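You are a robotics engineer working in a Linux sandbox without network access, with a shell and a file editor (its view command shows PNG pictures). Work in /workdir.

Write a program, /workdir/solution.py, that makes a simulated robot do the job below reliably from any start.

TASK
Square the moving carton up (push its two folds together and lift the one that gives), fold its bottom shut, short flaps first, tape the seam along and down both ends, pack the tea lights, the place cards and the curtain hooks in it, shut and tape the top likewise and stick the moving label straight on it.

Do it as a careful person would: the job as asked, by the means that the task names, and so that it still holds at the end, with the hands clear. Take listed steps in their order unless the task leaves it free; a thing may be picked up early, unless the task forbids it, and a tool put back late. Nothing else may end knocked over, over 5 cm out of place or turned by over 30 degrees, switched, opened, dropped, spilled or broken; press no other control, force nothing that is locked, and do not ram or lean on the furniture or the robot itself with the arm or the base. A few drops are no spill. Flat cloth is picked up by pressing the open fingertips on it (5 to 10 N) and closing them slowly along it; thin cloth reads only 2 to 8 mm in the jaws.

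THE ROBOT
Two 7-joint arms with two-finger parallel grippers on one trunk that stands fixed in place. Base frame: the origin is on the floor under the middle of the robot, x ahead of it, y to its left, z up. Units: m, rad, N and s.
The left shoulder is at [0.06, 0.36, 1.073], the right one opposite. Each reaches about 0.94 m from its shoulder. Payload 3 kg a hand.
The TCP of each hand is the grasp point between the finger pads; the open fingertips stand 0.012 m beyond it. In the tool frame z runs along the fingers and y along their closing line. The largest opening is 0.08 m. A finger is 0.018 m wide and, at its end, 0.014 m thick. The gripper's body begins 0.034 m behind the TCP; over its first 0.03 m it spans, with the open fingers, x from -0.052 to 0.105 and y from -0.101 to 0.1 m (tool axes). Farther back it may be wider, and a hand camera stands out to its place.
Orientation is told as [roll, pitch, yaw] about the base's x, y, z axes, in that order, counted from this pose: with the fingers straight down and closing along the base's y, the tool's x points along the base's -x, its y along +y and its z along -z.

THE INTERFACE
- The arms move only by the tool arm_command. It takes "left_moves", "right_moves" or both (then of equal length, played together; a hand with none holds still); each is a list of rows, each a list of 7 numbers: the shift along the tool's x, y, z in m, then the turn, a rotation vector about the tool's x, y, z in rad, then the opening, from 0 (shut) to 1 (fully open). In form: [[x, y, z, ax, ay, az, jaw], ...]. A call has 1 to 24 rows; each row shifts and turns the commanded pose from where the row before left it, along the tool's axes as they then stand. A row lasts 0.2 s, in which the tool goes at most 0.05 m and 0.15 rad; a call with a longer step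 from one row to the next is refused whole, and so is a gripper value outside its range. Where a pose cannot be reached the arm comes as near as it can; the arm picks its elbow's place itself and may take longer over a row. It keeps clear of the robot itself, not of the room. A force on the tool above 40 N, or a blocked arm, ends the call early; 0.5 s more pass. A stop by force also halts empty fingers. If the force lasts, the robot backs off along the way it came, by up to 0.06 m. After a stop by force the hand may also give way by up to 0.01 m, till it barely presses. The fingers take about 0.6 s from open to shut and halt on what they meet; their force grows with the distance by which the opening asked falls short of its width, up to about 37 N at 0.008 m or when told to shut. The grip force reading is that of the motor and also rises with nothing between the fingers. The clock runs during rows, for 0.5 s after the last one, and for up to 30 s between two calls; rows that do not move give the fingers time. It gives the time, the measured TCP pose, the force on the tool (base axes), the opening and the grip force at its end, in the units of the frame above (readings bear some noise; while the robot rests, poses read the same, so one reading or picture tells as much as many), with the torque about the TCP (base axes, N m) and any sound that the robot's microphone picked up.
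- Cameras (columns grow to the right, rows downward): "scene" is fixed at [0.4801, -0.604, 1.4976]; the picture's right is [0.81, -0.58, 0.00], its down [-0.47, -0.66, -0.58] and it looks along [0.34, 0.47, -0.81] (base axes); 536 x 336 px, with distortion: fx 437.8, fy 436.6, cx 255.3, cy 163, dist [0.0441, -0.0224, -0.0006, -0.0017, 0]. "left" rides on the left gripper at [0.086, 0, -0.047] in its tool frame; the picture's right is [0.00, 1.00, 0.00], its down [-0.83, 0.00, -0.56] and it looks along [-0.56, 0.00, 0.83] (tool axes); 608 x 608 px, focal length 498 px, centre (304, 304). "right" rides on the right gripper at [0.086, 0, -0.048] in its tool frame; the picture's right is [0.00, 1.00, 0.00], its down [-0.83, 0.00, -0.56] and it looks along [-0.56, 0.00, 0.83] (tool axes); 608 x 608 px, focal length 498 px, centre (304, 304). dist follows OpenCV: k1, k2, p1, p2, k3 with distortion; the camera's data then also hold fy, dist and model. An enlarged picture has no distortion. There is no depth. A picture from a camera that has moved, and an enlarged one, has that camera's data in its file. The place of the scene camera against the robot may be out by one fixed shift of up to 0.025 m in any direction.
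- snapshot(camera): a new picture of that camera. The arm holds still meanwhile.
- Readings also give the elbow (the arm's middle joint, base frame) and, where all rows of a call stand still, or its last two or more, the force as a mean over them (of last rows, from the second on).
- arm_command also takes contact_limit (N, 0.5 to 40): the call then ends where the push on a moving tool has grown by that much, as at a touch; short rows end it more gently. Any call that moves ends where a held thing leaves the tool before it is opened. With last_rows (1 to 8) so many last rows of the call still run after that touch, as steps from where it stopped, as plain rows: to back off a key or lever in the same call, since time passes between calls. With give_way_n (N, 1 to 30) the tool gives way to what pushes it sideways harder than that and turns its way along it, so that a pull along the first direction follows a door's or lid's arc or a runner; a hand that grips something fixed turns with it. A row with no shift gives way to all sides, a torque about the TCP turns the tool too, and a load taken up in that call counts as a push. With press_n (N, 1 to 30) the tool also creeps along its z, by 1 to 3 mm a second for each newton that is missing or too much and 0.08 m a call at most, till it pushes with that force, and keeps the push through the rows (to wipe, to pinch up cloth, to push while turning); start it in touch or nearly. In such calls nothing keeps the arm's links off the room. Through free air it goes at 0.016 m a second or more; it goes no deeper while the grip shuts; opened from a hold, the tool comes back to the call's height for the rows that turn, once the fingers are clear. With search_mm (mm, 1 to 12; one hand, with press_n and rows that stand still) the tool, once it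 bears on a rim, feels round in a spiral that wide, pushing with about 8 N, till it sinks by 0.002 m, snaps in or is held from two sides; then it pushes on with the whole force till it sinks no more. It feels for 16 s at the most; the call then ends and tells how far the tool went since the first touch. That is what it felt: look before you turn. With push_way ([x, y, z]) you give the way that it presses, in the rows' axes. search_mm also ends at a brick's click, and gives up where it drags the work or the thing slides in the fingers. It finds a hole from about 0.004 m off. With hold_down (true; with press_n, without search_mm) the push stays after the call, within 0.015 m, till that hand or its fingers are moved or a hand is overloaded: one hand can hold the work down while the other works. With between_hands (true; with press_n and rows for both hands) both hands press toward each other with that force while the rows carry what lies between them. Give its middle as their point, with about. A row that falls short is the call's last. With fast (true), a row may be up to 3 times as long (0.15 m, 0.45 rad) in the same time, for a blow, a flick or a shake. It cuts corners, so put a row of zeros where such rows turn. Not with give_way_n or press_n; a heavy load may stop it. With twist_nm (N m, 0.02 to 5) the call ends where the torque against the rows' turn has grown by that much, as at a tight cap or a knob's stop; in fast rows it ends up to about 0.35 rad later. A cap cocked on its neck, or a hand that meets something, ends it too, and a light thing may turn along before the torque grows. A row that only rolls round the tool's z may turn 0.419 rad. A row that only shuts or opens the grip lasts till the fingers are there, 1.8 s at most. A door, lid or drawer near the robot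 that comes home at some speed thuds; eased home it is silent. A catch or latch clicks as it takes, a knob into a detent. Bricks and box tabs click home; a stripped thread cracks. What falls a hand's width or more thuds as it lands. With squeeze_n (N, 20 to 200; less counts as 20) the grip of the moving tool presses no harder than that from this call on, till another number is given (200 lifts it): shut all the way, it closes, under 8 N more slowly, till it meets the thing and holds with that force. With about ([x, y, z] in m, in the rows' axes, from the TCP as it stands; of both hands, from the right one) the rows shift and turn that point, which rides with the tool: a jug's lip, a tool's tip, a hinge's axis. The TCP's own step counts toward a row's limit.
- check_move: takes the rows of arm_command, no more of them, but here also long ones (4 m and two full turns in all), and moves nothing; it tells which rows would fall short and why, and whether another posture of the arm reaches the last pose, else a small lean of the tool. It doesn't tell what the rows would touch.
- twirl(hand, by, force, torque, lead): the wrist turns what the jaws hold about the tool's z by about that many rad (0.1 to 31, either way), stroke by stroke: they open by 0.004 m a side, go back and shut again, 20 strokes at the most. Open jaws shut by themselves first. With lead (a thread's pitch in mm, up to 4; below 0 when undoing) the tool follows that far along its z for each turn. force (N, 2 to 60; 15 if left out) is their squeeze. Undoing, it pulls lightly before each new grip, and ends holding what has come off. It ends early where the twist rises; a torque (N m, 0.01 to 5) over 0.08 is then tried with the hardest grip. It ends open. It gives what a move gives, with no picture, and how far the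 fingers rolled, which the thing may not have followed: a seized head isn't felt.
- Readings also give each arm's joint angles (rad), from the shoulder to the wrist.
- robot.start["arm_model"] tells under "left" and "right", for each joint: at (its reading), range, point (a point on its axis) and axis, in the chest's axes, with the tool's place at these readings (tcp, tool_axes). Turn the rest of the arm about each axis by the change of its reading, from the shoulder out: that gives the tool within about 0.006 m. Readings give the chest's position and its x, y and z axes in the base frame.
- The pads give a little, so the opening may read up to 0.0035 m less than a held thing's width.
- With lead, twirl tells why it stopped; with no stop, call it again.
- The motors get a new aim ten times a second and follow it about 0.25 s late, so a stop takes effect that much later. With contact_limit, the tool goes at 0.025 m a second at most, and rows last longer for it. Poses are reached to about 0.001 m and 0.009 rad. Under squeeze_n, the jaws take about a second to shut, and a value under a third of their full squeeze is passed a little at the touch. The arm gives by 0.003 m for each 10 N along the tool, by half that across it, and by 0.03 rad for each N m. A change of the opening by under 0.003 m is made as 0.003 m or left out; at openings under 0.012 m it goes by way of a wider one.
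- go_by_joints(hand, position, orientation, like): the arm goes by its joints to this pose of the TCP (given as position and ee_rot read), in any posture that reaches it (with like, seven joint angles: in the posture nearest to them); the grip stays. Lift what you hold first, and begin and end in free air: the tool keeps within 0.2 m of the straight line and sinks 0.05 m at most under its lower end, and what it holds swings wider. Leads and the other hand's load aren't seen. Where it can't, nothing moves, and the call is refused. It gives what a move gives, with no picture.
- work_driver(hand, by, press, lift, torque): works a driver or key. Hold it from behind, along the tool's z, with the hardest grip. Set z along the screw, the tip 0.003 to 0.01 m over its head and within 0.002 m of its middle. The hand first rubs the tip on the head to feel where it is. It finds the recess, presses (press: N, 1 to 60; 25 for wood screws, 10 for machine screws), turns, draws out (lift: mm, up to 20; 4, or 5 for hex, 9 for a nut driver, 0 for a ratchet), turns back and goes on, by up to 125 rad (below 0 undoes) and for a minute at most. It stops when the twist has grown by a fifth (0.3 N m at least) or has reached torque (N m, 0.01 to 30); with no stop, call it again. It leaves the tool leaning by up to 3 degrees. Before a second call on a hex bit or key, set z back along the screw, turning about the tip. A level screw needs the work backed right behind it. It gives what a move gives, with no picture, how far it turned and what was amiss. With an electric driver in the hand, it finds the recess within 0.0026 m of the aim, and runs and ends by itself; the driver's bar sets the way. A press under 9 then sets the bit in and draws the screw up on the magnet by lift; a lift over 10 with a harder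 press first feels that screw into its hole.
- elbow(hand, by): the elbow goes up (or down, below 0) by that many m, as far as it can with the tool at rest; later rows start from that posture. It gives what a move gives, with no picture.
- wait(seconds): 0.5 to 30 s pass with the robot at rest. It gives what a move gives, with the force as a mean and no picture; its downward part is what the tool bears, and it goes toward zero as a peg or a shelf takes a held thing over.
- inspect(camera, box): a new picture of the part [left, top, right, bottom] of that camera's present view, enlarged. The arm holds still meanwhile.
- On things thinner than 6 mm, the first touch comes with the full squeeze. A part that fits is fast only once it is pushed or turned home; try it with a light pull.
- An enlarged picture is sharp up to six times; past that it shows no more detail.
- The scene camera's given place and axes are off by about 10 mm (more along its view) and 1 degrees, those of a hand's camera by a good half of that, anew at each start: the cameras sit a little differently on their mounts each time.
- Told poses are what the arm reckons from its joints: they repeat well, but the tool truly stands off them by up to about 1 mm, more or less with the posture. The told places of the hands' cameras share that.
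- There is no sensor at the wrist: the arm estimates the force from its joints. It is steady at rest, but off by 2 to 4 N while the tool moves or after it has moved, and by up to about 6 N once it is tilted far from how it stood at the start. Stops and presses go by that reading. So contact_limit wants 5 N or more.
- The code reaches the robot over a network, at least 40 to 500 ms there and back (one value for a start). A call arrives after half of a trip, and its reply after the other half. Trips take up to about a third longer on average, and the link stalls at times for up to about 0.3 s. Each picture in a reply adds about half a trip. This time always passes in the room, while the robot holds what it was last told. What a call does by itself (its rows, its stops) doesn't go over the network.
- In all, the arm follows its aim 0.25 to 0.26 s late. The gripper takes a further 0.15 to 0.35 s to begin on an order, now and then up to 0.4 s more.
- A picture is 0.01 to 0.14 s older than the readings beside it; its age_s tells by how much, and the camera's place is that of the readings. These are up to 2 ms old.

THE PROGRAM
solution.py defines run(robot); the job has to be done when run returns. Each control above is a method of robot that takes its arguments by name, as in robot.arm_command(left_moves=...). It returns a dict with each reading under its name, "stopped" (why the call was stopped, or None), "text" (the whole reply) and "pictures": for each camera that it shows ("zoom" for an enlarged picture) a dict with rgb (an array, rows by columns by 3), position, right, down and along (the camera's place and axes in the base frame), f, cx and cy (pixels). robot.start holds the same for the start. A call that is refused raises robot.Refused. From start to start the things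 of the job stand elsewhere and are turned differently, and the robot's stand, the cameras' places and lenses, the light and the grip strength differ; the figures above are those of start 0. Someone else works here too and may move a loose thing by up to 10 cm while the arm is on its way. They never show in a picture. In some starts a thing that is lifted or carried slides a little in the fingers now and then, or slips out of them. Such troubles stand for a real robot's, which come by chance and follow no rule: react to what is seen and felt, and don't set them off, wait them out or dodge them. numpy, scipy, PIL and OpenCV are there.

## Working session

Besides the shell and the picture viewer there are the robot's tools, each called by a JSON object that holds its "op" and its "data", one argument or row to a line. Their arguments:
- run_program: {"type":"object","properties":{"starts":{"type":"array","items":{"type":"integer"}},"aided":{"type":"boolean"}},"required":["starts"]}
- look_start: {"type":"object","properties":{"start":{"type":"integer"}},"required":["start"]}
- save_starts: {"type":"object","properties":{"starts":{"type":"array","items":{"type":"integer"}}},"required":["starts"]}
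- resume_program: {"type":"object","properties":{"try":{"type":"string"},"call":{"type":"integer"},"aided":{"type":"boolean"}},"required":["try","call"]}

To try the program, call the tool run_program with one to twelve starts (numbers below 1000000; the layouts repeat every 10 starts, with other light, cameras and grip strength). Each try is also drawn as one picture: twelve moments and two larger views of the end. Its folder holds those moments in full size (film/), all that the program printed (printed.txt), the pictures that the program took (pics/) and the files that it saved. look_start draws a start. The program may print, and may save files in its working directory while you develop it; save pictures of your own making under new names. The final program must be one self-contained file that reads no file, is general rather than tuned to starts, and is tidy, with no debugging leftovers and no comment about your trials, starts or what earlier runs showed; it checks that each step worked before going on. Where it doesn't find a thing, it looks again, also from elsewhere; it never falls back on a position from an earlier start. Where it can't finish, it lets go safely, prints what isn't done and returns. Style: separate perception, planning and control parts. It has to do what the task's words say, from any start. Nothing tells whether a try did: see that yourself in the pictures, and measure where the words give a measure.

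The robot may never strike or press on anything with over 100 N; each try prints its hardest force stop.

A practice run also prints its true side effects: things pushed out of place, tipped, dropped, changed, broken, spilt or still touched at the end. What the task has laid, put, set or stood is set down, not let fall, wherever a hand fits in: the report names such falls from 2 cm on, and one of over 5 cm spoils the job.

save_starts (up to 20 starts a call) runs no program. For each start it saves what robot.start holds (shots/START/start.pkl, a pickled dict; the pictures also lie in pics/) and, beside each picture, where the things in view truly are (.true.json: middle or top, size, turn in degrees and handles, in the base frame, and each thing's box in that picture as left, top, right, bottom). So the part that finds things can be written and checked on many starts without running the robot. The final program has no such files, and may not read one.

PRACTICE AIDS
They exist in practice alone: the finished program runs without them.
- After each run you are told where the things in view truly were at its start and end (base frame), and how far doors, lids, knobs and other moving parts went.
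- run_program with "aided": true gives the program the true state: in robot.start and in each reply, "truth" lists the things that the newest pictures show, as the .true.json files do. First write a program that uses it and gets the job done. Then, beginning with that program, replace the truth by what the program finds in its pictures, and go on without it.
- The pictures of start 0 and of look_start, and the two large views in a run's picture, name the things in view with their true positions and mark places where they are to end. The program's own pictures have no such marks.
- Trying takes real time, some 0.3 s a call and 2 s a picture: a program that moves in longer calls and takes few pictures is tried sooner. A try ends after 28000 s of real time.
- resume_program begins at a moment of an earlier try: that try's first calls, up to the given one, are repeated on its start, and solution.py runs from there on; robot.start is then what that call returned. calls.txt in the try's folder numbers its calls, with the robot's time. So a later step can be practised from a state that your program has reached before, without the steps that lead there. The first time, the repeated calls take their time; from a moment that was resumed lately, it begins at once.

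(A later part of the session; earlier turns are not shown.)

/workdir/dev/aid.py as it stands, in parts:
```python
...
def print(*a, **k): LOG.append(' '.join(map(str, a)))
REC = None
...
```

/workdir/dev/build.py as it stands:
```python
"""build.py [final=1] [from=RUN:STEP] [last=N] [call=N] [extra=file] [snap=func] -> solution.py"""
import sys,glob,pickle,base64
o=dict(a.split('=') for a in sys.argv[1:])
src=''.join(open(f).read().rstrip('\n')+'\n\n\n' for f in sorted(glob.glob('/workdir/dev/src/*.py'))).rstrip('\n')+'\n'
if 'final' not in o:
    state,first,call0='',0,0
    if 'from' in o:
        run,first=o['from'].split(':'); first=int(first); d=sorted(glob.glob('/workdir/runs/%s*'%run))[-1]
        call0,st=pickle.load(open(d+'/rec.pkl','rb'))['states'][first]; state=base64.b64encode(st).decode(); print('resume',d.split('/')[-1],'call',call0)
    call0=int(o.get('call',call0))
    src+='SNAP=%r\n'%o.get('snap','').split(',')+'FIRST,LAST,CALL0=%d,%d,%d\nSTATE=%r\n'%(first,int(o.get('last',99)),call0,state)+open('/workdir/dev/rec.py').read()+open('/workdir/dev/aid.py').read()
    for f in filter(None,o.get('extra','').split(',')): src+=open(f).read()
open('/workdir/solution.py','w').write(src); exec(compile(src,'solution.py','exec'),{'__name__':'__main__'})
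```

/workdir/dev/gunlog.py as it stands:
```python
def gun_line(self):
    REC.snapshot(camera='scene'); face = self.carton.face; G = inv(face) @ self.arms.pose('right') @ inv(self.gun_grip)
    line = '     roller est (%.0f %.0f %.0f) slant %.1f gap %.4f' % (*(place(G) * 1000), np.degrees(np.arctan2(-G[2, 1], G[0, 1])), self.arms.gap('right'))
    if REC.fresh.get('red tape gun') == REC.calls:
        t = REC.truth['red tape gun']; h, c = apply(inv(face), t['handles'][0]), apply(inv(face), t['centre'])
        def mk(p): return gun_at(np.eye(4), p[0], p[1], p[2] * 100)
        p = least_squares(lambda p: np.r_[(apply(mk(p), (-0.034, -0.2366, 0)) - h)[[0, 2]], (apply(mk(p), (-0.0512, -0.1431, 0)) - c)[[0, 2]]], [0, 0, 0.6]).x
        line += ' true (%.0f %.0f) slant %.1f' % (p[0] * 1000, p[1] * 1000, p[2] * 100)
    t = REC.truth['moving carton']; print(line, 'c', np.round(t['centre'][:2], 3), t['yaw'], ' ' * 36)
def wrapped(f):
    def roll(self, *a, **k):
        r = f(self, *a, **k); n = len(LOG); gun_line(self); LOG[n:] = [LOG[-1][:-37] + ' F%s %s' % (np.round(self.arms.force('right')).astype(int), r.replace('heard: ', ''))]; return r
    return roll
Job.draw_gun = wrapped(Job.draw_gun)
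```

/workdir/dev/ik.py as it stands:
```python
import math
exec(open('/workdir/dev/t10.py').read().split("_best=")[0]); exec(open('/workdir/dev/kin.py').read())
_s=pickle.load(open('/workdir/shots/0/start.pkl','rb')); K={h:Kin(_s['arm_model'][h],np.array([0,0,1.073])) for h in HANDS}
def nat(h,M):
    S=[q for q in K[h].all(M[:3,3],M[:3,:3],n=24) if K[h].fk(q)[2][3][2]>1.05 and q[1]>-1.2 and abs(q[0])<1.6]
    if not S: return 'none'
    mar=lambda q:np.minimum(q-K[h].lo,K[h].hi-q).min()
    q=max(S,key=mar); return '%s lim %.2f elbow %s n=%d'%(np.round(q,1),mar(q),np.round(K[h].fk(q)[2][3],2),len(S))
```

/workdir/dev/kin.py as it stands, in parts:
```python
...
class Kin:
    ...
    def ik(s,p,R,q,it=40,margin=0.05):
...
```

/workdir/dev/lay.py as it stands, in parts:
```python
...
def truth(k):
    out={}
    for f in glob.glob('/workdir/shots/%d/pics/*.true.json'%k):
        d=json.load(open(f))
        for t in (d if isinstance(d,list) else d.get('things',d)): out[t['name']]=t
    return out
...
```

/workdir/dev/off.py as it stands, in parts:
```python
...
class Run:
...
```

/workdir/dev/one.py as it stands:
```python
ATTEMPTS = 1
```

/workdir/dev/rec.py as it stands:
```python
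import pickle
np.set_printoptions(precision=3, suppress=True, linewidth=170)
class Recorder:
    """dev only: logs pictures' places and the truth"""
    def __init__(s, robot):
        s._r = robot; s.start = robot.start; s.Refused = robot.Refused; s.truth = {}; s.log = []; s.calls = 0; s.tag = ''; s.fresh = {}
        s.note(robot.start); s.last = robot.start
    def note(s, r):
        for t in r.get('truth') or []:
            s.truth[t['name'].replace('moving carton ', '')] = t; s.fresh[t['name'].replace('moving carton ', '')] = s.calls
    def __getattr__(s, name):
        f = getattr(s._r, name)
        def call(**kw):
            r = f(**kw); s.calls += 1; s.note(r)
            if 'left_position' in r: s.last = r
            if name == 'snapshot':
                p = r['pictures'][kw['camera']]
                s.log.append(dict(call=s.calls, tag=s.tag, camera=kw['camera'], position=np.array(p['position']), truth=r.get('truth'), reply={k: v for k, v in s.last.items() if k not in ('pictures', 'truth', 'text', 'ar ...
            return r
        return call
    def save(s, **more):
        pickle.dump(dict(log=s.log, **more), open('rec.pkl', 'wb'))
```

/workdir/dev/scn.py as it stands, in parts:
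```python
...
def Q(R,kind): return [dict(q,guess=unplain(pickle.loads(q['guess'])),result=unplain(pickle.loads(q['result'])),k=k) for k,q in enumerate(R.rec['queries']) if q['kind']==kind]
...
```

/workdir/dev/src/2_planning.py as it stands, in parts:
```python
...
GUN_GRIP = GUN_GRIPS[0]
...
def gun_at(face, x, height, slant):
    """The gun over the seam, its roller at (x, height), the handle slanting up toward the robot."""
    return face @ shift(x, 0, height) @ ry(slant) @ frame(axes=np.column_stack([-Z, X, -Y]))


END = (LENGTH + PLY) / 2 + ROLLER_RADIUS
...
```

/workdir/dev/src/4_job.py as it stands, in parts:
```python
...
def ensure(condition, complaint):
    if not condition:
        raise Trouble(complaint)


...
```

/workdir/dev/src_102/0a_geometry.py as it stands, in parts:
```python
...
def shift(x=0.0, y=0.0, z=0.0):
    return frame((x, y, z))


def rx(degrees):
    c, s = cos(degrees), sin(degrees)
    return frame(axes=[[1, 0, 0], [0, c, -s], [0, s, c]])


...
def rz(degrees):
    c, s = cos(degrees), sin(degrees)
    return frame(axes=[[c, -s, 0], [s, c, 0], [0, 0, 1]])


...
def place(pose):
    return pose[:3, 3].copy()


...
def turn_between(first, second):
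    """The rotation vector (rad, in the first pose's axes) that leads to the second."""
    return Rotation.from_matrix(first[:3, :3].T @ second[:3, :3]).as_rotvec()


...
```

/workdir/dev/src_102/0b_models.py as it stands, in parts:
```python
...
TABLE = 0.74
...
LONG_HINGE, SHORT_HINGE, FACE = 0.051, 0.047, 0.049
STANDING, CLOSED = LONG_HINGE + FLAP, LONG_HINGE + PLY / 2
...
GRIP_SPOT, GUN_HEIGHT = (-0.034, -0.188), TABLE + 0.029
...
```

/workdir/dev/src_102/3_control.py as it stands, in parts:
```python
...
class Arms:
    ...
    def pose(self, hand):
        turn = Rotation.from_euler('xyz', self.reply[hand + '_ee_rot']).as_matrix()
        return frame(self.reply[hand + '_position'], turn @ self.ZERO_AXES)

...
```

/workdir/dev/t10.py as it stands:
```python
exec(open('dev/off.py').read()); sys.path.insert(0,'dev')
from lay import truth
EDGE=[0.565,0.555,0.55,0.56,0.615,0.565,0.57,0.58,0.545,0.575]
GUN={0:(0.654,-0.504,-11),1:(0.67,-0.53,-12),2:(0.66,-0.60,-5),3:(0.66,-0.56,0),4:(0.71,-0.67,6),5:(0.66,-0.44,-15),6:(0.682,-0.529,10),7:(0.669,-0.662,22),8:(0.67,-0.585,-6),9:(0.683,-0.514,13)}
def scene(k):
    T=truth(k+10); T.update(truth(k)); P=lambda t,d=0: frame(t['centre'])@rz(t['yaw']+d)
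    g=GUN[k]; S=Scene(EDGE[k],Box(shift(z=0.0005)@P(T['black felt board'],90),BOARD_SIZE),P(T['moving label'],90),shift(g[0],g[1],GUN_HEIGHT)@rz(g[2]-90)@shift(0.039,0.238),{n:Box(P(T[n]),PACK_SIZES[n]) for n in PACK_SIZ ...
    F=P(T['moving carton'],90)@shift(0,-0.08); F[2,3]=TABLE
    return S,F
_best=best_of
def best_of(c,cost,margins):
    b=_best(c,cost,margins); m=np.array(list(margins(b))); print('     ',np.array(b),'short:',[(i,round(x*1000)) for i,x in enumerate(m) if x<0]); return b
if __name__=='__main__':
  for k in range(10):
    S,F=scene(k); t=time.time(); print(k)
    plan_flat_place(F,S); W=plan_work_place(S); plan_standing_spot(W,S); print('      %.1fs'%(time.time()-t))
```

{"op": "resume_program", "data": {
  "try": "085_start78",
  "call": 146,
  "aided": true
}}

```text
start 78: the program ran to its end; ended at 1044 s after 303 calls; force stops 0; side effects: none; picture: runs/103_start78/film.png
truly, at the start (base frame, m): moving carton middle [0.71, -0.219, 0.742], turned -95.0 degrees; tea lights middle [0.635, 0.021, 0.77], turned -7.0 degrees; moving carton inside top [0.666, -0.215, 0.823], turned -95.0 degrees; place cards middle [0.614, 0.14, 0.764], turned -93.0 degrees; curtain hooks middle [0.699, 0.136, 0.766], turned -84.0 degrees; moving label middle [0.83, 0.088, 0.824], turned -89.0 degrees; moving carton front bottom flap middle [0.619, -0.211, 0.742], turned to 0.0 degrees (shut 90.0, open 0.0); moving carton left bottom flap middle [0.626, -0.181, 0.748], turned to 0.0 degrees (shut 90.0, open 0.0); moving carton back bottom flap middle [0.606, -0.37, 0.751], turned to 0.0 degrees (shut 90.0, open 0.0); moving carton left wall middle [0.713, -0.188, 0.748], turned to 2.0 degrees (shut 90.0, open 0.0); moving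 carton back wall middle [0.697, -0.378, 0.751], turned to 178.0 degrees (shut 90.0, open 0.0); moving carton left top flap middle [0.8, -0.196, 0.748], turned to 0.0 degrees (shut 90.0, open 0.0); moving carton front top flap middle [0.801, -0.226, 0.742], turned to 0.0 degrees (shut 90.0, open 0.0); moving carton back top flap middle [0.788, -0.386, 0.751], turned to 0.0 degrees (shut 90.0, open 0.0); black felt board middle [0.749, 0.097, 0.744], turned -89.0 degrees; label feeder middle [0.856, 0.088, 0.786], turned -89.0 degrees
truly, at the end (base frame, m): moving carton middle [0.651, -0.137, 0.871], turned 178.0 degrees; tea lights middle [0.635, 0.021, 0.77], turned -7.0 degrees; moving carton inside top [0.649, -0.218, 0.916], turned 178.0 degrees; place cards middle [0.614, 0.14, 0.764], turned -93.0 degrees; curtain hooks middle [0.699, 0.136, 0.766], turned -84.0 degrees; moving label middle [0.83, 0.088, 0.824], turned -89.0 degrees; moving carton front bottom flap middle [0.65, -0.177, 0.922], turned to 90.3 degrees (shut 90.0, open 0.0); moving carton right bottom flap middle [0.575, -0.218, 0.918], turned to 90.0 degrees (shut 90.0, open 0.0); moving carton back bottom flap middle [0.642, -0.259, 0.922], turned to 89.8 degrees (shut 90.0, open 0.0); moving carton left bottom flap middle [0.717, -0.219, 0.918], turned to 90.0 degrees (shut 90.0, open 0.0); red tape gun middle [0.774, -0.618, 0.769], turned -4.0 degrees; moving carton right wall middle [0.534, -0.215, 0.871], turned to 87.6 degrees (shut 90.0, open 0.0); moving carton left wall middle [0.758, -0.221, 0.871], turned to 87.6 degrees (shut 90.0, open 0.0); moving carton back wall middle [0.641, -0.3, 0.871], turned to 92.4 degrees (shut 90.0, open 0.0); moving carton front top flap middle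 [0.651, -0.137, 0.78], turned to 1.2 degrees (shut 90.0, open 0.0); moving carton right top flap middle [0.534, -0.215, 0.784], turned to -0.0 degrees (shut 90.0, open 0.0)
truly, parts that move: moving carton front bottom flap turns from 90 (shut) to 0 (open) degrees: 0 at the start, 0 to 90.3 on the way, 90.3 at the end; moving carton left bottom flap turns from 90 (shut) to 0 (open) degrees: 0 at the start, 0 to 90 on the way, 90 at the end; moving carton back bottom flap turns from 90 (shut) to 0 (open) degrees: 0 at the start, 0 to 90.3 on the way, 89.8 at the end; moving carton left wall turns from 90 (shut) to 0 (open) degrees: 2 at the start, 2 to 87.8 on the way, 87.6 at the end; moving carton back wall turns from 90 (shut) to 0 (open) degrees: 178 at the start, 92.2 to 178 on the way, 92.4 at the end; moving carton left top flap turns from 90 (shut) to 0 (open) degrees: 0 at the start, 0 to 0 on the way, 0 at the end; moving carton front top flap turns from 90 (shut) to 0 (open) degrees: 0 at the start, 0 to 1.7 on the way, 1.2 at the end; moving carton back top flap turns from 90 (shut) to 0 (open) degrees: 0 at the start, 0 to 1 on the way, 0.9 at the end
FAILED | Could not tape the bottom: the gun has slid too far in the fingers | Could not tape the bottom: the tape did not part | Could not tape the bottom: the tape did not part | Could not tape the bottom: the gun has slid too far in the fingers | Could not tape the bottom: the tape did not part
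```

```bash
cd /workdir && head -75 runs/103_start78/log.txt | cut -c1-170; grep -n 'held gun\|Could' runs/103_start78/log.txt | cut -c1-120
```

```text
== 8 tape the bottom (call 146, 371 s)
  tape gun p0 r0.12 s0.02 NOTSEEN err (87 -221 -33.7)
  tape gun p1,2,3 r0.40 s0.47 NOTSEEN err (44 -97 60.0)
  tape gun p1,2,3 r0.40 s0.59 moved (-142 50 -59.5) err (-98 -47 0.5)
  tape gun p4 r0.12 s0.48 moved (1 -1 0.6) err (-98 -48 1.2)
  tape gun p5 r0.12 s0.57 moved (0 0 -0.9) err (-98 -48 0.3)
   #164 take:1602  gap 0.0220 
   #167 turn_gun_over:1794  | p7 c[ 0.655 -0.141  0.871] y178 t90 w[88] 
   #171 turn_gun_over:1798  r F[ 4 -1 -5] e[-1 -1 -1] | p8 c[ 0.655 -0.141  0.871] y178 t90 w[88] 
   #174 turn_gun_over:1799  | p9 c[ 0.655 -0.141  0.871] y178 t90 w[88] 
   #177 turn_gun_over:1801  | p10 c[ 0.655 -0.141  0.871] y178 t90 w[88] 
  tape gun p10 r0.12 s0.77 moved (5 6 -0.5) err (-120 -31 0.5)
   #183 take:1602  gap 0.0220 
   #185 lay_gun:1819  r F[ 3  0 -6] e[1 0 0] 
   #187 set_down:1614  TOUCH 
  tape gun p11 r0.12 s0.75 moved (0 -1 0.2) err (-102 68 0.5)
   #195 take:1602  gap 0.0220 
   #200 check_gun_grip:1830  r F[ 4 -2 -5] e[0 0 0] 
  held gun p12 s0.71 [  0.   -1.9 -18.4] -5.8 true [  0.   -1.8 -21.8] -6.5
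   !! #202 the gun has slid too far in the fingers ['check_gun_grip:1835', 'tape:1889'] [ 0.4 -0.1  0.3  1.9  0.1  0.8 -0.1] [-0.3  0.7  0.3  1.1  1.2  1.5  1.3]
Could not tape the bottom: the gun has slid too far in the fingers
   #203 recover:1532  r F[ 4 -2 -5] e[0 0 0] 
   #204 recover:1533  r F[ 4 -2 -5] e[0 0 0] 
   #205 recover:1537  r F[ 4 -2 -5] e[0 0 0] 
   #206 recover:1537  r F[ 4 -2 -5] e[0 0 0] 
   #207 withdraw_gun:1841  r F[ 4 -2 -6] e[ 1 -1 -1] 
  carton p13,14 s0.59 (0.648 -0.223 0.871|-2) moved (0 -1 0.0) c87 [86 86 54 48] err (-1 -1 0.4) c-0 [-2, -2, 0, -1] tilt 90
  tape gun p15 r0.12 s0.74 moved (1 -1 0.1) err (-103 64 -0.4)
   #223 take:1602  gap 0.0220 
  held gun p16 s0.71 [  0.   -0.8 -18.6] -5.9 true [  0.   -0.6 -19.4] -5.8
  carton p17 s0.65 (0.648 -0.225 0.871|-2) moved (0 -2 -0.5) c88 [86 86 45 49] err (-1 -2 -0.0) c-0 [-2, -2, -7, 0] tilt 90
   #233 start_tape:1856  r F[ 4 -2 -5] e[ 1 -1 -1] 
   #234 start_tape:1858  l F[ 2  2 13] e[ 0 -1  8] 
   #235 start_tape:1860  l F[ 1  1 11] e[ 0 -1  8] r F[ 4 -3 -5] e[1 0 0] 
   #236 draw_gun:1849  l F[-1  2 12] e[-2 -1  8] r F[ 9 -1 -5] e[1 0 1] 
   #237 draw_gun:1849  l F[-2  2 11] e[-2 -2  8] r F[ 7 -3 -6] e[2 0 1] rip
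   #238 draw_gun:1849  l F[-2  2 11] e[-2 -2  8] r F[ 7 -1 -6] e[2 0 2] 
   #239 draw_gun:1849  l F[ 2 -1 11] e[ 0 -1  7] r F[ 6 -2  3] e[0 0 5] rip
   #240 start_tape:1863  r F[ 5 -3  5] e[1 0 5] 
  carton p18 s0.63 (0.648 -0.223 0.871|-2) moved (-0 2 0.3) c87 [90 90 90 90] err (-1 0 0.2) c-0 [0, 0, 0, 0] tilt 90
   #243 finish_tape:1869  r F[ 4 -2  5] e[0 0 6] 
   #244 finish_tape:1870  l F[-3  2 20] e[-1 -1 13] r F[ 5 -3  4] e[ 0 -1  6] 
   #245 draw_gun:1849  l F[-3  2 20] e[ 0 -1 13] r F[ 6 -1  5] e[0 0 5] rip
   #246 draw_gun:1849  l F[-3  2 20] e[ 0 -1 13] r F[ 3 -1  4] e[0 0 5] rip
   #248 draw_gun:1849  l F[-3  2 20] e[ 0 -1 13] rip
   #250 draw_gun:1849  l F[-3  2 20] e[ 0 -1 13] r LIM4 q[-0.3 -0.6 0.2 3.  1.6 1.4 -0.3] 
   #251 draw_gun:1849  l F[-3  2 20] e[ 0 -1 13] r LIM4 q[-0.3 -0.4 0.2 3.  1.7 1.4 -0.5] rip
   #252 draw_gun:1849  l F[-2  2 20] e[ 0 -1 13] r LIM4 q[-0.3 -0.4 0.2 3.  1.7 1.4 -0.6] 
   #253 finish_tape:1874  l F[-2  2 20] e[ 0 -1 13] r F[ 4 -3 -5] e[0 0 1] r LIM4 q[-0.3 -0.9 0.1 2.9 1.5 1.5 0.2] 
   !! #253 the tape did not part ['finish_tape:1875', 'tape:1894'] [ 0.5  0.7  0.2  1.4  0.3  0.8 -1.1] [-0.3 -0.9  0.1  2.9  1.5  1.5  0.2]
Could not tape the bottom: the tape did not part
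   #254 recover:1529  l F[3 0 5] e[1 0 4] r F[ 4 -3 -5] e[1 0 1] 
   #255 recover:1532  l F[3 0 5] e[1 0 4] r F[ 4 -3 -5] e[1 0 1] 
   #256 recover:1533  r F[ 4 -3 -5] e[1 0 1] 
   #257 recover:1537  r F[ 4 -3 -5] e[1 0 1] 
   #258 recover:1537  r F[ 4 -3 -5] e[1 0 1] r LIM4 q[-0.3 -0.9 0.1 2.9 1.5 1.5 0.2] 
   #259 withdraw_gun:1841  snap
  carton p19,20 s0.51 (0.648 -0.221 0.871|-1) moved (-0 2 0.4) c87 [86 86 50 27] err (0 -0 0.6) c-0 [-4, -3, -40, -62] tilt 90
  tape gun p21 r0.12 s0.74 moved (1 -2 -0.4) err (-101 67 0.2)
   #275 take:1602  gap 0.0220 
   #276 take_gun:1783  r F[ 2  0 -7] e[ 1  1 -1] 
   #277 tape:1886  r F[ 0  0 -7] e[ 1  1 -1] 
  held gun p22 s0.72 [ -0.   -1.3 -17.1] -5.6 true [  0.   -1.5 -19.2] -5.9
  carton p23 s0.51 (0.648 -0.223 0.871|-2) moved (0 -2 -0.6) c88 [86 86 63 26] err (0 -2 -0.0) c+0 [-4, -3, -27, -64] tilt 90
   #286 start_tape:1858  l F[-1  1 12] e[ 0 -2  8] 
   #287 start_tape:1860  l F[-1  0 12] e[ 0 -2  8] 
   #288 draw_gun:1849  l F[-2  0 12] e[-1 -2  8] r F[ 9 -2 -4] e[1 0 0] 
   #289 draw_gun:1849  l F[-2  0 12] e[-1 -2  8] r F[ 8 -2 -5] e[2 1 0] rip
   #290 draw_gun:1849  l F[-3  1 12] e[-1 -2  8] r F[ 7 -2 -6] e[2 1 0] 
   #291 draw_gun:1849  l F[ 1  0 11] e[ 0 -2  8] r F[ 5 -2  4] e[1 1 5] rip
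   #292 start_tape:1863  r F[ 5 -2  5] e[1 1 5] 
  carton p24 s0.55 (0.646 -0.221 0.871|-3) moved (-1 2 -0.6) c89 [90 90 90 90] err (-1 -0 -0.7) c+1 [0, 0, 0, 0] tilt 90
   #295 finish_tape:1869  r F[ 5 -1  7] e[1 1 5] 
   #296 finish_tape:1870  l F[-5  2 20] e[-1 -1 13] r F[ 5 -2  6] e[1 1 5] 
   #297 draw_gun:1849  l F[-5  1 20] e[-1 -1 13] r F[ 4 -3  1] e[0 1 4] rip
19:  held gun p12 s0.71 [  0.   -1.9 -18.4] -5.8 true [  0.   -1.8 -21.8] -6.5
21:Could not tape the bottom: the gun has slid too far in the fingers
30:  held gun p16 s0.71 [  0.   -0.8 -18.6] -5.9 true [  0.   -0.6 -19.4] -5.8
51:Could not tape the bottom: the tape did not part
63:  held gun p22 s0.72 [ -0.   -1.3 -17.1] -5.6 true [  0.   -1.5 -19.2] -5.9
83:Could not tape the bottom: the tape did not part
93:  held gun p28 s0.68 [  0.   -8.8 -54.3] -10.8 true [ -0.   -8.9 -55.2] -10.8
95:Could not tape the bottom: the gun has slid too far in the fingers
101:  held gun p32 s0.71 [  0.   -0.6 -19.5] -6.0 true [  0.   -1.2 -22.1] -6.5
121:Could not tape the bottom: the tape did not part
129:  held gun p38 s0.72 [  0.   -0.7 -17.8] -5.7 true [ -0.   -0.7 -20.9] -6.4
149:Could not tape the bottom: the tape did not part
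```

```bash
cd /workdir && export OMP_NUM_THREADS=1 OPENBLAS_NUM_THREADS=1 && grep -A32 '^== 8' runs/096_start84/log.txt | cut -c1-150; grep -c LIM4 runs/096*/log.txt; grep -A12 '^== 8' runs/085_start78/log.txt | cut -c1-150; cat dev/t50.py; grep -h 'held gun' runs/0[6-9]*/log.txt | awk '{print $NF}' | sort -n | uniq -c | awk '{printf "%s:%s ", $2,$1}'
```

```text
== 8 tape the bottom (call 133, 405 s)
  tape gun p37 r0.12 s0.84 moved (0 1 0.4) err (-1 3 0.6)
   #139 take:1550  gap 0.0219 
   #140 take_gun:1727  r F[-1  0 -6] e[0 0 0] 
   #141 tape:1796  r F[ 1  1 -6] e[0 0 0] 
  held gun p38 s0.75 [ 0.   0.3 -0.4] 0.2 true [ 0.   0.5 -0.8] 0.1
  carton p39 s0.64 (0.670 -0.286 0.871|-3) moved (1 -1 -0.5) c92 [86 86 45 50] err (2 -0 -0.9) c+0 [-2, -2, -7, 0] tilt 90
   #150 start_tape:1770  l F[ 0 -1 11] e[-1  0  8] 
   #151 start_tape:1772  l F[ 0 -2 10] e[-1  0  8] 
   #152 draw_gun:1761  l F[-6 -3 11] e[-2 -1  7] r F[ 7 -1 -4] e[ 2 -1  2] rip
   #153 draw_gun:1761  l F[-8 -1 12] e[-3 -1  7] r F[ 7 -1 -6] e[1 0 1] rip
   #154 draw_gun:1761  l F[-8 -1 11] e[-4 -1  7] r F[ 4 -1 -7] e[2 0 1] rip
   #155 draw_gun:1761  l F[-1 -1 12] e[1 0 7] r F[ 2 -1  5] e[1 0 6] rip
   #156 start_tape:1775  r F[ 0 -1  6] e[1 0 6] 
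  carton p40 s0.61 (0.670 -0.284 0.871|-4) moved (0 3 -0.9) c92 [90 90 90 90] err (2 0 -0.9) c-0 [0, 0, 0, 0] tilt 90
   #159 finish_tape:1781  r F[2 0 5] e[1 0 6] 
   #160 finish_tape:1782  l F[-2 -1 21] e[ 0  0 13] r F[ 1 -1  5] e[0 0 6] 
   #161 draw_gun:1761  l F[-2  0 21] e[ 0  0 13] r F[ 2 -2  6] e[0 0 6] rip
   #162 draw_gun:1761  l F[-2  0 21] e[ 0  0 13] r F[ 2 -1  4] e[0 1 6] rip
   #164 draw_gun:1761  l F[-2  0 21] e[ 0  0 13] r F[ 1 -2  5] e[0 1 6] rip
   #166 draw_gun:1761  l F[-3 -1 21] e[ 0 -1 13] 
   #167 draw_gun:1761  l F[ 0 -2 19] e[ 2  0 13] r F[-8 -2 -5] e[-2  2  1] rip
   #168 draw_gun:1761  l F[ 0 -1 19] e[ 2  0 13] r F[-8 -1 -2] e[-2  2  2] 
   #169 finish_tape:1786  l F[-1  0 18] e[ 2  0 13] snap
  carton p41 s0.48 (0.671 -0.283 0.871|-4) moved (1 1 0.2) c93 [90 90 90 90] err (1 0 -1.6) c+0 [0, 0, 0, 0] tilt 90
  tape p42 r0.01 s0.70 moved (0 1 1.2) 
== 9 lay the tape gun aside (call 176, 517 s)
  tape gun p43 r0.12 s0.81 moved (-2 0 -0.4) err (-2 -1 -0.7)
== 10 turn the carton over (call 185, 537 s)
  carton p44,45 s0.52 (0.670 -0.282 0.871|-3) moved (-1 1 0.6) c93 [90 90 90 90] err (-0 1 -1.0) c+1 [0, 0, 0, 0] tilt 90
   #190 roll_twice:1820  l F[-3 10  3] e[2 5 0] r F[  1 -11   1] e[ 0 -6  0] 
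   #191 roll_twice:1822  l F[0 9 0] e[ 2  6 -2] r F[ -2 -10  -1] e[ 0 -6 -1] 
   #193 roll_twice:1823  l F[-2  8  2] e[1 5 0] r F[  0 -10   6] e[ 0 -6  1] 
runs/096_start53/log.txt:5
runs/096_start82/log.txt:0
runs/096_start84/log.txt:0
runs/096_start85/log.txt:5
runs/096_start88/log.txt:5
runs/096_start89/log.txt:5
runs/096_start96/log.txt:4
runs/096_start97/log.txt:6
== 8 tape the bottom (call 138, 356 s)
  tape gun p37 r0.12 s0.69 moved (-0 -1 -0.4) err (-0 3 0.9)
   #144 take:1510  gap 0.0220 
   !! #146 the arm stopped: stopped in row 8 (right hand): the held thing left the tool; the commanded pose is now the measured one ['tape:1756'] [ 0.
Could not tape the bottom: the arm stopped: stopped in row 8 (right hand): the held thing left the tool; the commanded pose is now the measured one
  carton p38,39 s0.60 (0.648 -0.223 0.871|-2) moved (0 -0 0.0) c87 [86 86 54 50] err (-1 -0 0.4) c-1 [-2, -2, 0, 0] tilt 90
  tape gun p40 r0.12 s0.04 NOTSEEN err (185 -285 -34.1)
  tape gun p41 r0.30 s0.32 NOTSEEN err (83 -215 60.0)
  tape gun p42 r0.30 s0.32 NOTSEEN 
   !! #161 the robot refused: it found no way there; nothing moved ['_order:1247', 'swing:1348', 'seek:1476'] [ 0.5 -0.   0.2  1.8  0.   1.2 -0.3] [-1
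Could not tape the bottom: the robot refused: it found no way there; nothing moved
  carton p43,44 s0.61 (0.648 -0.223 0.871|-1) moved (-0 -0 0.1) c87 [86 86 54 48] err (-1 -1 0.5) c-1 [-2, -2, 0, -1] tilt 90
  tape gun p45 r0.12 s0.04 NOTSEEN err (185 -285 -34.1)
exec(open('dev/scn.py').read())
for n in sys.argv[1:]:
  for d in sorted(glob.glob('runs/%s*'%n)):
    R=Run(d[5:])
    for q in Q(R,'held'):
        out=d[5:]
        for i in (q['views'][0],q['views'][0]+2):
            if i>=len(R.log): continue
            e=R.log[i]; t={t['name']:t for t in e['truth'] or []}.get('red tape gun')
            if not t: continue
            P,gap=handposes(e['reply'])['right']; G=P@inv(GUN_GRIP)
            h,c=apply(inv(G),t['handles'][0]),apply(inv(G),t['centre']); v=h-c
            out+=' | h %s yaw %.1f pivot %.1f gap %.4f'%(np.round((h-(-0.034,-0.2366,0))*1000),np.degrees(np.arctan2(v[0],-v[1]))-10.4,np.degrees(np.arctan2(v[2],-v[1])),gap)
        print(out)
-6.4:1 -4.2:1 -2.3:1 -2.1:1 -0.8:3 -0.7:4 -0.6:1 -0.5:5 -0.4:7 -0.3:8 -0.2:9 -0.1:10 -0.0:3 0.0:2 0.1:12 0.2:9 0.3:4 0.4:3 0.5:1 0.6:1 
```

```bash
cd /workdir && export OMP_NUM_THREADS=1 OPENBLAS_NUM_THREADS=1 && python3 - <<'E'
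exec(open('dev/scn.py').read())
for d in sorted(glob.glob('runs/0[89]*')+glob.glob('runs/103*')):
    try: R=Run(d[5:])
    except Exception: continue
    out=[]
    for q in Q(R,'held'):
        e=R.log[q['views'][0]]; r=e['reply']; T=q['result']
        out.append('%.1fN piv %.1f'%(r['right_grasp_force'], np.degrees(turn_between(q['guess'],T))[0] if T is not None else 99))
    if out: print(d[5:],out[:3],end='; ')
E
sed -n 215,232p runs/103_start78/calls.txt | tr '\n' ';'
```

```text
082_start60 ['31.8N piv -2.1', '31.8N piv -0.1']; 082_start65 ['33.7N piv 0.1', '33.8N piv -0.4']; 085_start71 ['33.2N piv -0.1', '32.7N piv -4.2']; 085_start72 ['41.2N piv 0.1', '40.7N piv 0.6']; 085_start73 ['35.4N piv -0.2', '34.8N piv -0.4']; 085_start74 ['30.4N piv -0.5', '30.0N piv -0.2']; 085_start76 ['44.3N piv -0.3', '44.3N piv 0.1']; 085_start77 ['29.2N piv -0.1', '29.2N piv -0.2']; 085_start79 ['30.2N piv -0.3', '30.3N piv -0.3']; 086_start79 ['29.7N piv -0.2', '30.3N piv -0.1', '30.1N piv -0.4']; 087_start79 ['29.9N piv 0.2', '29.9N piv 0.2', '29.6N piv -0.3']; 089_start79 ['30.0N piv 0.2']; 091_start79 ['29.7N piv 0.4']; 092_start50 ['26.9N piv -0.2', '26.6N piv -0.2', '27.0N piv -0.0']; 092_start53 ['25.7N piv -0.5', '26.1N piv -0.5', '26.3N piv 0.1']; 092_start81 ['41.8N piv 0.2', '41.9N piv -0.2', '41.5N piv -0.5']; 092_start82 ['35.2N piv 0.1', '34.9N piv -0.1', '34.6N piv -0.3']; 092_start84 ['41.6N piv 0.4']; 092_start85 ['41.1N piv 0.3', '41.0N piv -0.0', '40.7N piv -0.7']; 092_start86 ['29.9N piv 0.3', '30.3N piv -0.7', '30.2N piv -0.1']; 092_start87 ['32.4N piv -0.1', '32.1N piv 0.2', '31.9N piv -0.5']; 093_start50 ['26.6N piv -0.0']; 096_start53 ['26.3N piv 0.0', '26.1N piv -0.2']; 096_start82 ['34.9N piv -0.3']; 096_start84 ['42.3N piv 0.1', '42.1N piv 0.1']; 096_start85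 ['41.2N piv 0.1', '40.9N piv 0.3']; 096_start88 ['32.9N piv 0.1', '33.0N piv 0.2']; 096_start89 ['29.1N piv -0.3', '29.0N piv -0.1']; 096_start96 ['43.6N piv 0.5', '43.1N piv 0.2']; 096_start97 ['29.2N piv 0.4', '28.5N piv 0.2']; 097_start82 ['35.1N piv -0.4', '35.0N piv -0.1']; 099_start78 ['20.6N piv -6.4']; 103_start78 ['20.7N piv -6.5', '20.9N piv -5.8', '20.9N piv -5.9']; 215 516.9 s go_by_joints;216 516.9 s snapshot;217 517.0 s snapshot;218 520.1 s arm_command;219 522.9 s go_by_joints;220 523.0 s snapshot;221 525.2 s arm_command;222 527.8 s arm_command;223 529.7 s arm_command;224 531.1 s arm_command;225 533.3 s arm_command;226 536.9 s arm_command;227 540.4 s arm_command;228 541.8 s arm_command;229 543.1 s go_by_joints;230 543.1 s snapshot;231 544.7 s go_by_joints;232 544.7 s snapshot;
```

```bash
cd /workdir && export OMP_NUM_THREADS=1 OPENBLAS_NUM_THREADS=1 && python3 - <<'E'
import glob,pickle,numpy as np,collections
res=collections.defaultdict(list)
for d in sorted(glob.glob('runs/*_start*')):
    try: L=pickle.load(open(d+'/rec.pkl','rb'))['log']
    except Exception: continue
    s=int(d.split('start')[1])
    for e in L:
        r=e.get('reply') or {}
        if 0.018<r.get('right_finger_gap',0)<0.06 and r['right_grasp_force']>10: res[s].append(r['right_grasp_force'])
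print({s:(round(min(v)),round(max(v))) for s,v in sorted(res.items())})
L=pickle.load(open('runs/085_start78/rec.pkl','rb'))['log']
print([(e['call'],round(e['reply']['right_finger_gap'],4),e['reply']['right_grasp_force'],round(e['reply']['left_finger_gap'],4),e['reply']['left_grasp_force']) for e in L[10:40:2]])
L=pickle.load(open('runs/096_start84/rec.pkl','rb'))['log']
print([(e['call'],round(e['reply']['right_finger_gap'],4),e['reply']['right_grasp_force'],round(e['reply']['left_finger_gap'],4),e['reply']['left_grasp_force']) for e in L[10:40:2]])
E
```

```text
{20: (30, 32), 21: (38, 38), 22: (29, 29), 32: (33, 33), 33: (24, 24), 37: (37, 37), 38: (43, 43), 40: (29, 30), 41: (22, 22), 42: (27, 27), 43: (29, 29), 45: (30, 31), 47: (40, 40), 48: (44, 44), 49: (26, 27), 50: (26, 28), 51: (33, 33), 53: (25, 27), 54: (28, 29), 55: (45, 46), 56: (37, 37), 58: (30, 30), 60: (32, 33), 65: (34, 34), 71: (32, 34), 72: (40, 42), 73: (34, 36), 74: (30, 30), 76: (44, 44), 77: (28, 29), 78: (20, 22), 79: (29, 31), 81: (41, 43), 82: (34, 35), 84: (41, 42), 85: (40, 42), 86: (30, 30), 87: (32, 33), 88: (32, 34), 89: (28, 30), 96: (43, 44), 97: (28, 30)}
[(17, 0.08, 0.1, 0.08, 0.1), (22, 0.08, 0.1, 0.08, 0.2), (26, 0.0639, 0.0, 0.08, 0.0), (40, 0.0639, 0.1, 0.08, 0.1), (54, 0.08, 0.0, 0.08, 0.0), (59, 0.0, 13.9, 0.048, 0.1), (77, 0.0, 14.4, 0.048, 0.2), (86, 0.0403, 0.0, 0.048, 0.1), (94, 0.0, 14.9, 0.048, 0.1), (102, 0.0, 14.6, 0.048, 0.0), (107, 0.0794, 0.0, 0.048, 0.1), (116, 0.08, 0.0, 0.0, 14.9), (125, 0.0403, 0.0, 0.0, 15.2), (137, 0.0, 15.4, 0.048, 0.0), (153, 0.0, 15.8, 0.0639, 0.0)]
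[(17, 0.0801, 0.2, 0.0801, 0.1), (22, 0.0801, 0.0, 0.0801, 0.1), (26, 0.0639, 0.1, 0.0801, 0.1), (40, 0.0639, 0.1, 0.0801, 0.0), (49, 0.0798, 0.0, 0.0801, 0.1), (55, 0.0, 20.9, 0.048, 0.1), (72, 0.0, 21.6, 0.048, 0.1), (81, 0.0402, 0.1, 0.048, 0.0), (89, 0.0, 31.6, 0.048, 0.1), (97, 0.0, 31.6, 0.048, 0.0), (102, 0.0795, 0.0, 0.048, 0.1), (111, 0.0795, 0.1, 0.0, 32.2), (120, 0.0402, 0.1, 0.0, 32.4), (132, 0.0, 31.5, 0.048, 0.1), (146, 0.0219, 42.3, 0.0801, 0.1)]
```

```bash
cd /workdir && python3 - <<'E'
s=open('dev/gunlog.py').read()
s=s.replace("    t = REC.truth['moving carton']; print(line,","    line += ' q4 %.2f off %s' % (self.arms.reply['right_joint angles'][3], np.round(np.degrees(turn_between(self.arms.aim['right'], self.arms.pose('right'))), 1))\n    t = REC.truth['moving carton']; print(line,")
open('dev/gunlog.py','w').write(s)
open('dev/two.py','w').write("ATTEMPTS = 1\n_ens = ensure\ndef ensure(c, m):\n    if 'slid too far' not in m: _ens(c, m)\n")
E
python3 dev/build.py from=085_start78:8 call=217 last=9 extra=dev/gunlog.py,dev/two.py
```

```text
resume 085_start78 call 138
```

{"op": "resume_program", "data": {
  "try": "103_start78",
  "call": 217,
  "aided": true
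}}

```text
start 78: the program ran to its end; ended at 629 s after 58 calls; force stops 0; side effects: none; picture: runs/104_start78/film.png
truly, at the start (base frame, m): moving carton middle [0.71, -0.219, 0.742], turned -95.0 degrees; tea lights middle [0.635, 0.021, 0.77], turned -7.0 degrees; moving carton inside top [0.666, -0.215, 0.823], turned -95.0 degrees; place cards middle [0.614, 0.14, 0.764], turned -93.0 degrees; curtain hooks middle [0.699, 0.136, 0.766], turned -84.0 degrees; moving label middle [0.83, 0.088, 0.824], turned -89.0 degrees; moving carton front bottom flap middle [0.619, -0.211, 0.742], turned to 0.0 degrees (shut 90.0, open 0.0); moving carton left bottom flap middle [0.626, -0.181, 0.748], turned to 0.0 degrees (shut 90.0, open 0.0); moving carton back bottom flap middle [0.606, -0.37, 0.751], turned to 0.0 degrees (shut 90.0, open 0.0); moving carton left wall middle [0.713, -0.188, 0.748], turned to 2.0 degrees (shut 90.0, open 0.0); moving carton back wall middle [0.697, -0.378, 0.751], turned to 178.0 degrees (shut 90.0, open 0.0); moving carton left top flap middle [0.8, -0.196, 0.748], turned to 0.0 degrees (shut 90.0, open 0.0); moving carton front top flap middle [0.801, -0.226, 0.742], turned to 0.0 degrees (shut 90.0, open 0.0); moving carton back top flap middle [0.788, -0.386, 0.751], turned to 0.0 degrees (shut 90.0, open 0.0); black felt board middle [0.749, 0.097, 0.744], turned -89.0 degrees; label feeder middle [0.856, 0.088, 0.786], turned -89.0 degrees
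truly, at the end (base frame, m): moving carton middle [0.654, -0.14, 0.871], turned 178.0 degrees; tea lights middle [0.635, 0.021, 0.77], turned -7.0 degrees; moving carton inside top [0.651, -0.222, 0.916], turned 178.0 degrees; place cards middle [0.614, 0.14, 0.764], turned -93.0 degrees; curtain hooks middle [0.699, 0.136, 0.766], turned -84.0 degrees; moving label middle [0.83, 0.088, 0.824], turned -89.0 degrees; moving carton front bottom flap middle [0.652, -0.181, 0.922], turned to 90.2 degrees (shut 90.0, open 0.0); moving carton right bottom flap middle [0.577, -0.221, 0.918], turned to 89.9 degrees (shut 90.0, open 0.0); moving carton back bottom flap middle [0.643, -0.263, 0.922], turned to 89.6 degrees (shut 90.0, open 0.0); moving carton left bottom flap middle [0.719, -0.222, 0.918], turned to 89.9 degrees (shut 90.0, open 0.0); red tape gun middle [0.769, -0.613, 0.769], turned -4.0 degrees; moving carton right wall middle [0.536, -0.219, 0.871], turned to 87.6 degrees (shut 90.0, open 0.0); moving carton left wall middle [0.76, -0.225, 0.871], turned to 87.6 degrees (shut 90.0, open 0.0); moving carton back wall middle [0.642, -0.303, 0.871], turned to 92.4 degrees (shut 90.0, open 0.0); moving carton front top flap middle [0.654, -0.141, 0.78], turned to 1.4 degrees (shut 90.0, open 0.0); moving carton right top flap middle [0.536, -0.218, 0.784], turned to -0.0 degrees (shut 90.0, open 0.0)
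truly, parts that move: moving carton front bottom flap turns from 90 (shut) to 0 (open) degrees: 0 at the start, 0 to 90.3 on the way, 90.2 at the end; moving carton left bottom flap turns from 90 (shut) to 0 (open) degrees: 0 at the start, 0 to 90 on the way, 89.9 at the end; moving carton back bottom flap turns from 90 (shut) to 0 (open) degrees: 0 at the start, 0 to 90.3 on the way, 89.6 at the end; moving carton left wall turns from 90 (shut) to 0 (open) degrees: 2 at the start, 2 to 87.6 on the way, 87.6 at the end; moving carton back wall turns from 90 (shut) to 0 (open) degrees: 178 at the start, 92.2 to 178 on the way, 92.4 at the end; moving carton left top flap turns from 90 (shut) to 0 (open) degrees: 0 at the start, 0 to 0 on the way, 0 at the end; moving carton front top flap turns from 90 (shut) to 0 (open) degrees: 0 at the start, 0 to 1.4 on the way, 1.4 at the end; moving carton back top flap turns from 90 (shut) to 0 (open) degrees: 0 at the start, 0 to 0.9 on the way, 0.9 at the end
FAILED | Could not tape the bottom: the tape did not part
```

```bash
cd /workdir && grep 'roller\|held\|Could\|snap' runs/104_start78/log.txt | cut -c1-170; for r in 093_start50 091_start79 094* 095*; do echo $r; grep 'roller' runs/$r/log.txt 2>/dev/null | head -11| cut -c1-150; done 2>/dev/null | head -30
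```

```text
  held gun p1 s0.69 [  0.   -1.3 -17.9] -5.7 true [  0.   -0.7 -20.4] -6.1
     roller est (117 0 -48) slant 86.2 gap 0.0226 true (127 -50) slant 83.3 q4 1.39 off [-0.4  0.  -1.3] c [ 0.654 -0.142] 178.0 F[ 8 -3 -5] 
     roller est (115 -0 -24) slant 86.3 gap 0.0229 true (125 -27) slant 83.1 q4 1.39 off [-0.3 -0.2 -1.2] c [ 0.654 -0.142] 178.0 F[ 8 -2 -6] 
     roller est (113 -0 -1) slant 86.2 gap 0.0229 true (125 -3) slant 82.7 q4 1.38 off [-0.4 -0.2 -1.2] c [ 0.653 -0.142] 178.0 F[ 7 -2 -7] 
     roller est (49 2 12) slant 83.1 gap 0.0288 true (107 14) slant 66.0 q4 1.75 off [-0.4  0.1 -0.8] c [ 0.654 -0.142] 178.0 F[ 5 -2  3] rip
     roller est (-3 1 11) slant 79.5 gap 0.0276 true (47 14) slant 64.9 q4 2.00 off [ 0.  -0.1 -0.6] c [ 0.654 -0.143] 178.0 F[5 0 4] rip, rip
     roller est (-52 -0 10) slant 79.2 gap 0.0276 true (-3 14) slant 64.9 q4 2.18 off [-0.1 -0.3 -0.8] c [ 0.654 -0.143] 178.0 F[ 4 -2  4] rip, rip
     roller est (-107 0 10) slant 67.7 gap 0.0242 true (-85 14) slant 61.3 q4 2.52 off [-0.2  0.  -0.3] c [ 0.654 -0.143] 178.0 F[ 4 -1  3] rip, riprip
     roller est (-130 -1 -8) slant 34.3 gap 0.0229 true (-136 -18) slant 37.8 q4 3.00 off [ 0.2 -0.3  0.3] c [ 0.655 -0.143] 178.0 F[ 4 -1 -5] rip
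     roller est (-117 0 -32) slant 29.0 gap 0.0232 true (-124 -45) slant 33.4 q4 3.00 off [ 0.2 -0.1  1. ] c [ 0.655 -0.143] 178.0 F[ 1 -1 -5] 
     roller est (-116 -0 -46) slant 28.9 gap 0.0232 true (-123 -59) slant 33.2 q4 2.99 off [ 0.2 -0.1  0.8] c [ 0.655 -0.143] 178.0 F[ 1 -1 -6] 
Could not tape the bottom: the tape did not part
   #269 withdraw_gun:1841  r F[ 4 -3 -4] e[0 1 0] snap
093_start50
     roller est (117 0 -48) slant 85.9 gap 0.0224 true (122 -49) slant 84.6 c [ 0.662 -0.142] 175.0 F[ 5 -3 -2] rip
     roller est (116 0 -24) slant 86.0 gap 0.0224 true (122 -26) slant 84.0 c [ 0.662 -0.143] 175.0 F[ 5 -2 -2] rip
     roller est (114 0 0) slant 85.9 gap 0.0224 true (123 -2) slant 83.3 c [ 0.662 -0.143] 175.0 F[ 4 -2 -3] rip
     roller est (45 1 14) slant 84.0 gap 0.0218 true (45 13) slant 83.9 c [ 0.662 -0.143] 175.0 F[ 3 -2  9] rip, rip, rip
     roller est (-3 0 14) slant 79.6 gap 0.0218 true (-2 14) slant 79.2 c [ 0.662 -0.143] 175.0 F[ 2 -1 10] rip, rip
     roller est (-55 1 14) slant 79.8 gap 0.0218 true (-53 13) slant 79.4 c [ 0.662 -0.143] 175.0 F[ 1 -2  7] rip, rip
     roller est (-106 1 13) slant 67.3 gap 0.0218 true (-105 13) slant 67.3 c [ 0.662 -0.142] 175.0 F[ 0 -4  6] rip, riprip
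     roller est (-131 1 -6) slant 34.4 gap 0.0218 true (-130 -6) slant 34.1 c [ 0.662 -0.142] 175.0 F[ 1 -2 -2] 
     roller est (-118 1 -35) slant 29.0 gap 0.0234 true (-128 -48) slant 34.1 c [ 0.663 -0.142] 175.0 F[-4  0 -1] rip, rip
     roller est (-118 1 -48) slant 29.0 gap 0.0234 true (-128 -62) slant 34.1 c [ 0.663 -0.142] 175.0 F[-4 -2  0] 
091_start79
     roller est (119 -1 -50) slant 85.9 gap 0.0222 true (122 -50) slant 85.0 c [ 0.66  -0.141] 175.0 F[ 5 -1 -7] rip
     roller est (116 -1 -26) slant 85.9 gap 0.0222 true (121 -27) slant 84.4 c [ 0.659 -0.142] 175.0 F[ 5 -1 -7] rip
     roller est (114 -1 -1) slant 85.9 gap 0.0222 true (121 -2) slant 83.8 c [ 0.659 -0.142] 175.0 F[ 6 -1 -6] rip
     roller est (85 1 14) slant 87.6 gap 0.0218 true (83 13) slant 88.2 c [ 0.66  -0.141] 175.0 F[0 0 5] rip, rip
     roller est (43 1 14) slant 87.8 gap 0.0218 true (42 14) slant 88.1 c [ 0.66  -0.141] 175.0 F[ 0  0 -3] rip, rip
     roller est (21 -0 14) slant 79.7 gap 0.0218 true (21 14) slant 80.0 c [ 0.66  -0.141] 175.0 F[2 0 1] rip
     roller est (-18 1 14) slant 59.5 gap 0.0218 true (-18 14) slant 59.6 c [ 0.66  -0.141] 175.0 F[2 0 2] riprip
     roller est (-70 -0 14) slant 34.7 gap 0.0218 true (-69 14) slant 34.5 c [ 0.66  -0.141] 175.0 F[ 0 -1  1] rip, riprip
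     roller est (-100 -1 13) slant 25.0 gap 0.0218 true (-99 13) slant 25.0 c [ 0.66  -0.141] 175.0 F[ 0 -1  3] rip, rip
     roller est (-134 -1 -1) slant 27.4 gap 0.0218 true (-134 -2) slant 27.6 c [ 0.66  -0.141] 175.0 F[ 2 -1 -5] 
     roller est (-129 0 -7) slant 25.0 gap 0.0218 true (-129 -6) slant 25.2 c [ 0.66  -0.141] 175.0 F[ 0  0 -4] 
094*
095*
```

```bash
cd /workdir && export OMP_NUM_THREADS=1 OPENBLAS_NUM_THREADS=1 && python3 - <<'E'
exec(open('dev/ik.py').read())
for wx,wy,wa in ((0.645,-0.22,-2),(0.66,-0.22,-5),(0.675,-0.28,-2)):
 for H in (STANDING,CLOSED):
  face=shift(wx,wy,TABLE+H+FACE)@rz(wa)
  for droop in (0,-6):
   grip=shift(*GRIP_SPOT)@rx(-droop)@inv(shift(*GRIP_SPOT))@GUN_GRIP
   out=[]
   for sl in (28,15,5,-5):
    for h in (-0.008,-0.045):
     M=gun_at(face,-END+0.011,h,sl)@grip; s=nat('right',M); out.append(s.split('lim ')[-1][:4])
   print(wx,H,droop,out,place(M).round(2),M[:3,2].round(2),s)
E
```

```text
0.645 0.131 0 ['0.07', '0.09', 'none', '0.06', 'none', '0.07', '0.06', '0.13'] [ 0.34 -0.21  0.89] [0.24 0.97 0.02] [-0.3  0.2  0.1  2.9  1.6  1.6 -1.7] lim 0.13 elbow [ 0.21 -0.4   1.36] n=11
0.645 0.131 -6 ['0.05', 'none', '0.05', 'none', 'none', 'none', 'none', '0.08'] [ 0.34 -0.21  0.89] [0.34 0.94 0.03] [-0.3  0.2  0.1  3.   1.7  1.6 -1.7] lim 0.08 elbow [ 0.21 -0.4   1.36] n=11
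0.645 0.05275 0 ['0.13', '0.17', '0.11', '0.18', '0.15', '0.22', '0.21', '0.30'] [ 0.34 -0.21  0.81] [0.24 0.97 0.02] [-0.3  0.6  0.1  2.7  1.6  1.5 -1.8] lim 0.30 elbow [ 0.29 -0.43  1.29] n=11
0.645 0.05275 -6 ['0.07', '0.11', '0.05', '0.12', '0.09', '0.17', '0.17', '0.26'] [ 0.34 -0.21  0.81] [0.34 0.94 0.03] [-0.4  0.6  0.1  2.8  1.6  1.6 -1.9] lim 0.26 elbow [ 0.29 -0.44  1.29] n=10
0.66 0.131 0 ['0.09', '0.11', 'none', '0.07', 'none', '0.08', '0.08', '0.14'] [ 0.36 -0.19  0.89] [0.29 0.96 0.02] [-0.3  0.2  0.1  2.9  1.7  1.6 -1.7] lim 0.14 elbow [ 0.21 -0.39  1.36] n=9
0.66 0.131 -6 ['0.06', '0.08', 'none', 'none', 'none', '0.05', 'none', '0.09'] [ 0.36 -0.19  0.89] [0.39 0.92 0.03] [-0.3  0.2  0.2  2.9  1.8  1.6 -1.7] lim 0.09 elbow [ 0.21 -0.39  1.36] n=9
0.66 0.05275 0 ['0.15', '0.18', '0.12', '0.19', '0.15', '0.23', '0.22', '0.30'] [ 0.36 -0.19  0.81] [0.29 0.96 0.02] [-0.3  0.6  0.2  2.7  1.7  1.5 -1.9] lim 0.30 elbow [ 0.3  -0.43  1.29] n=11
0.66 0.05275 -6 ['0.11', '0.13', '0.09', '0.13', '0.10', '0.18', '0.18', '0.26'] [ 0.36 -0.19  0.81] [0.39 0.92 0.03] [-0.3  0.6  0.1  2.8  1.8  1.6 -1.9] lim 0.26 elbow [ 0.3  -0.43  1.29] n=11
0.675 0.131 0 ['0.21', '0.23', '0.16', '0.19', '0.16', '0.21', '0.20', '0.26'] [ 0.37 -0.27  0.89] [0.24 0.97 0.02] [ 0.7  0.5 -1.   2.8  1.6  2.  -1.6] lim 0.26 elbow [ 0.26 -0.29  1.32] n=11
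0.675 0.131 -6 ['0.15', '0.16', '0.09', '0.12', '0.09', '0.14', '0.14', '0.20'] [ 0.37 -0.27  0.89] [0.34 0.94 0.03] [ 0.1  0.3 -0.4  2.8  1.6  1.7 -1.6] lim 0.20 elbow [ 0.23 -0.39  1.35] n=11
0.675 0.05275 0 ['0.26', '0.30', '0.24', '0.30', '0.27', '0.33', '0.33', '0.40'] [ 0.37 -0.27  0.81] [0.24 0.97 0.02] [ 0.1  0.7 -0.4  2.6  1.5  1.8 -1.8] lim 0.40 elbow [ 0.31 -0.37  1.28] n=10
0.675 0.05275 -6 ['0.19', '0.23', '0.17', '0.23', '0.21', '0.27', '0.28', '0.35'] [ 0.37 -0.27  0.81] [0.34 0.94 0.03] [-0.2  0.6 -0.2  2.7  1.6  1.7 -1.8] lim 0.35 elbow [ 0.3  -0.42  1.29] n=9
```

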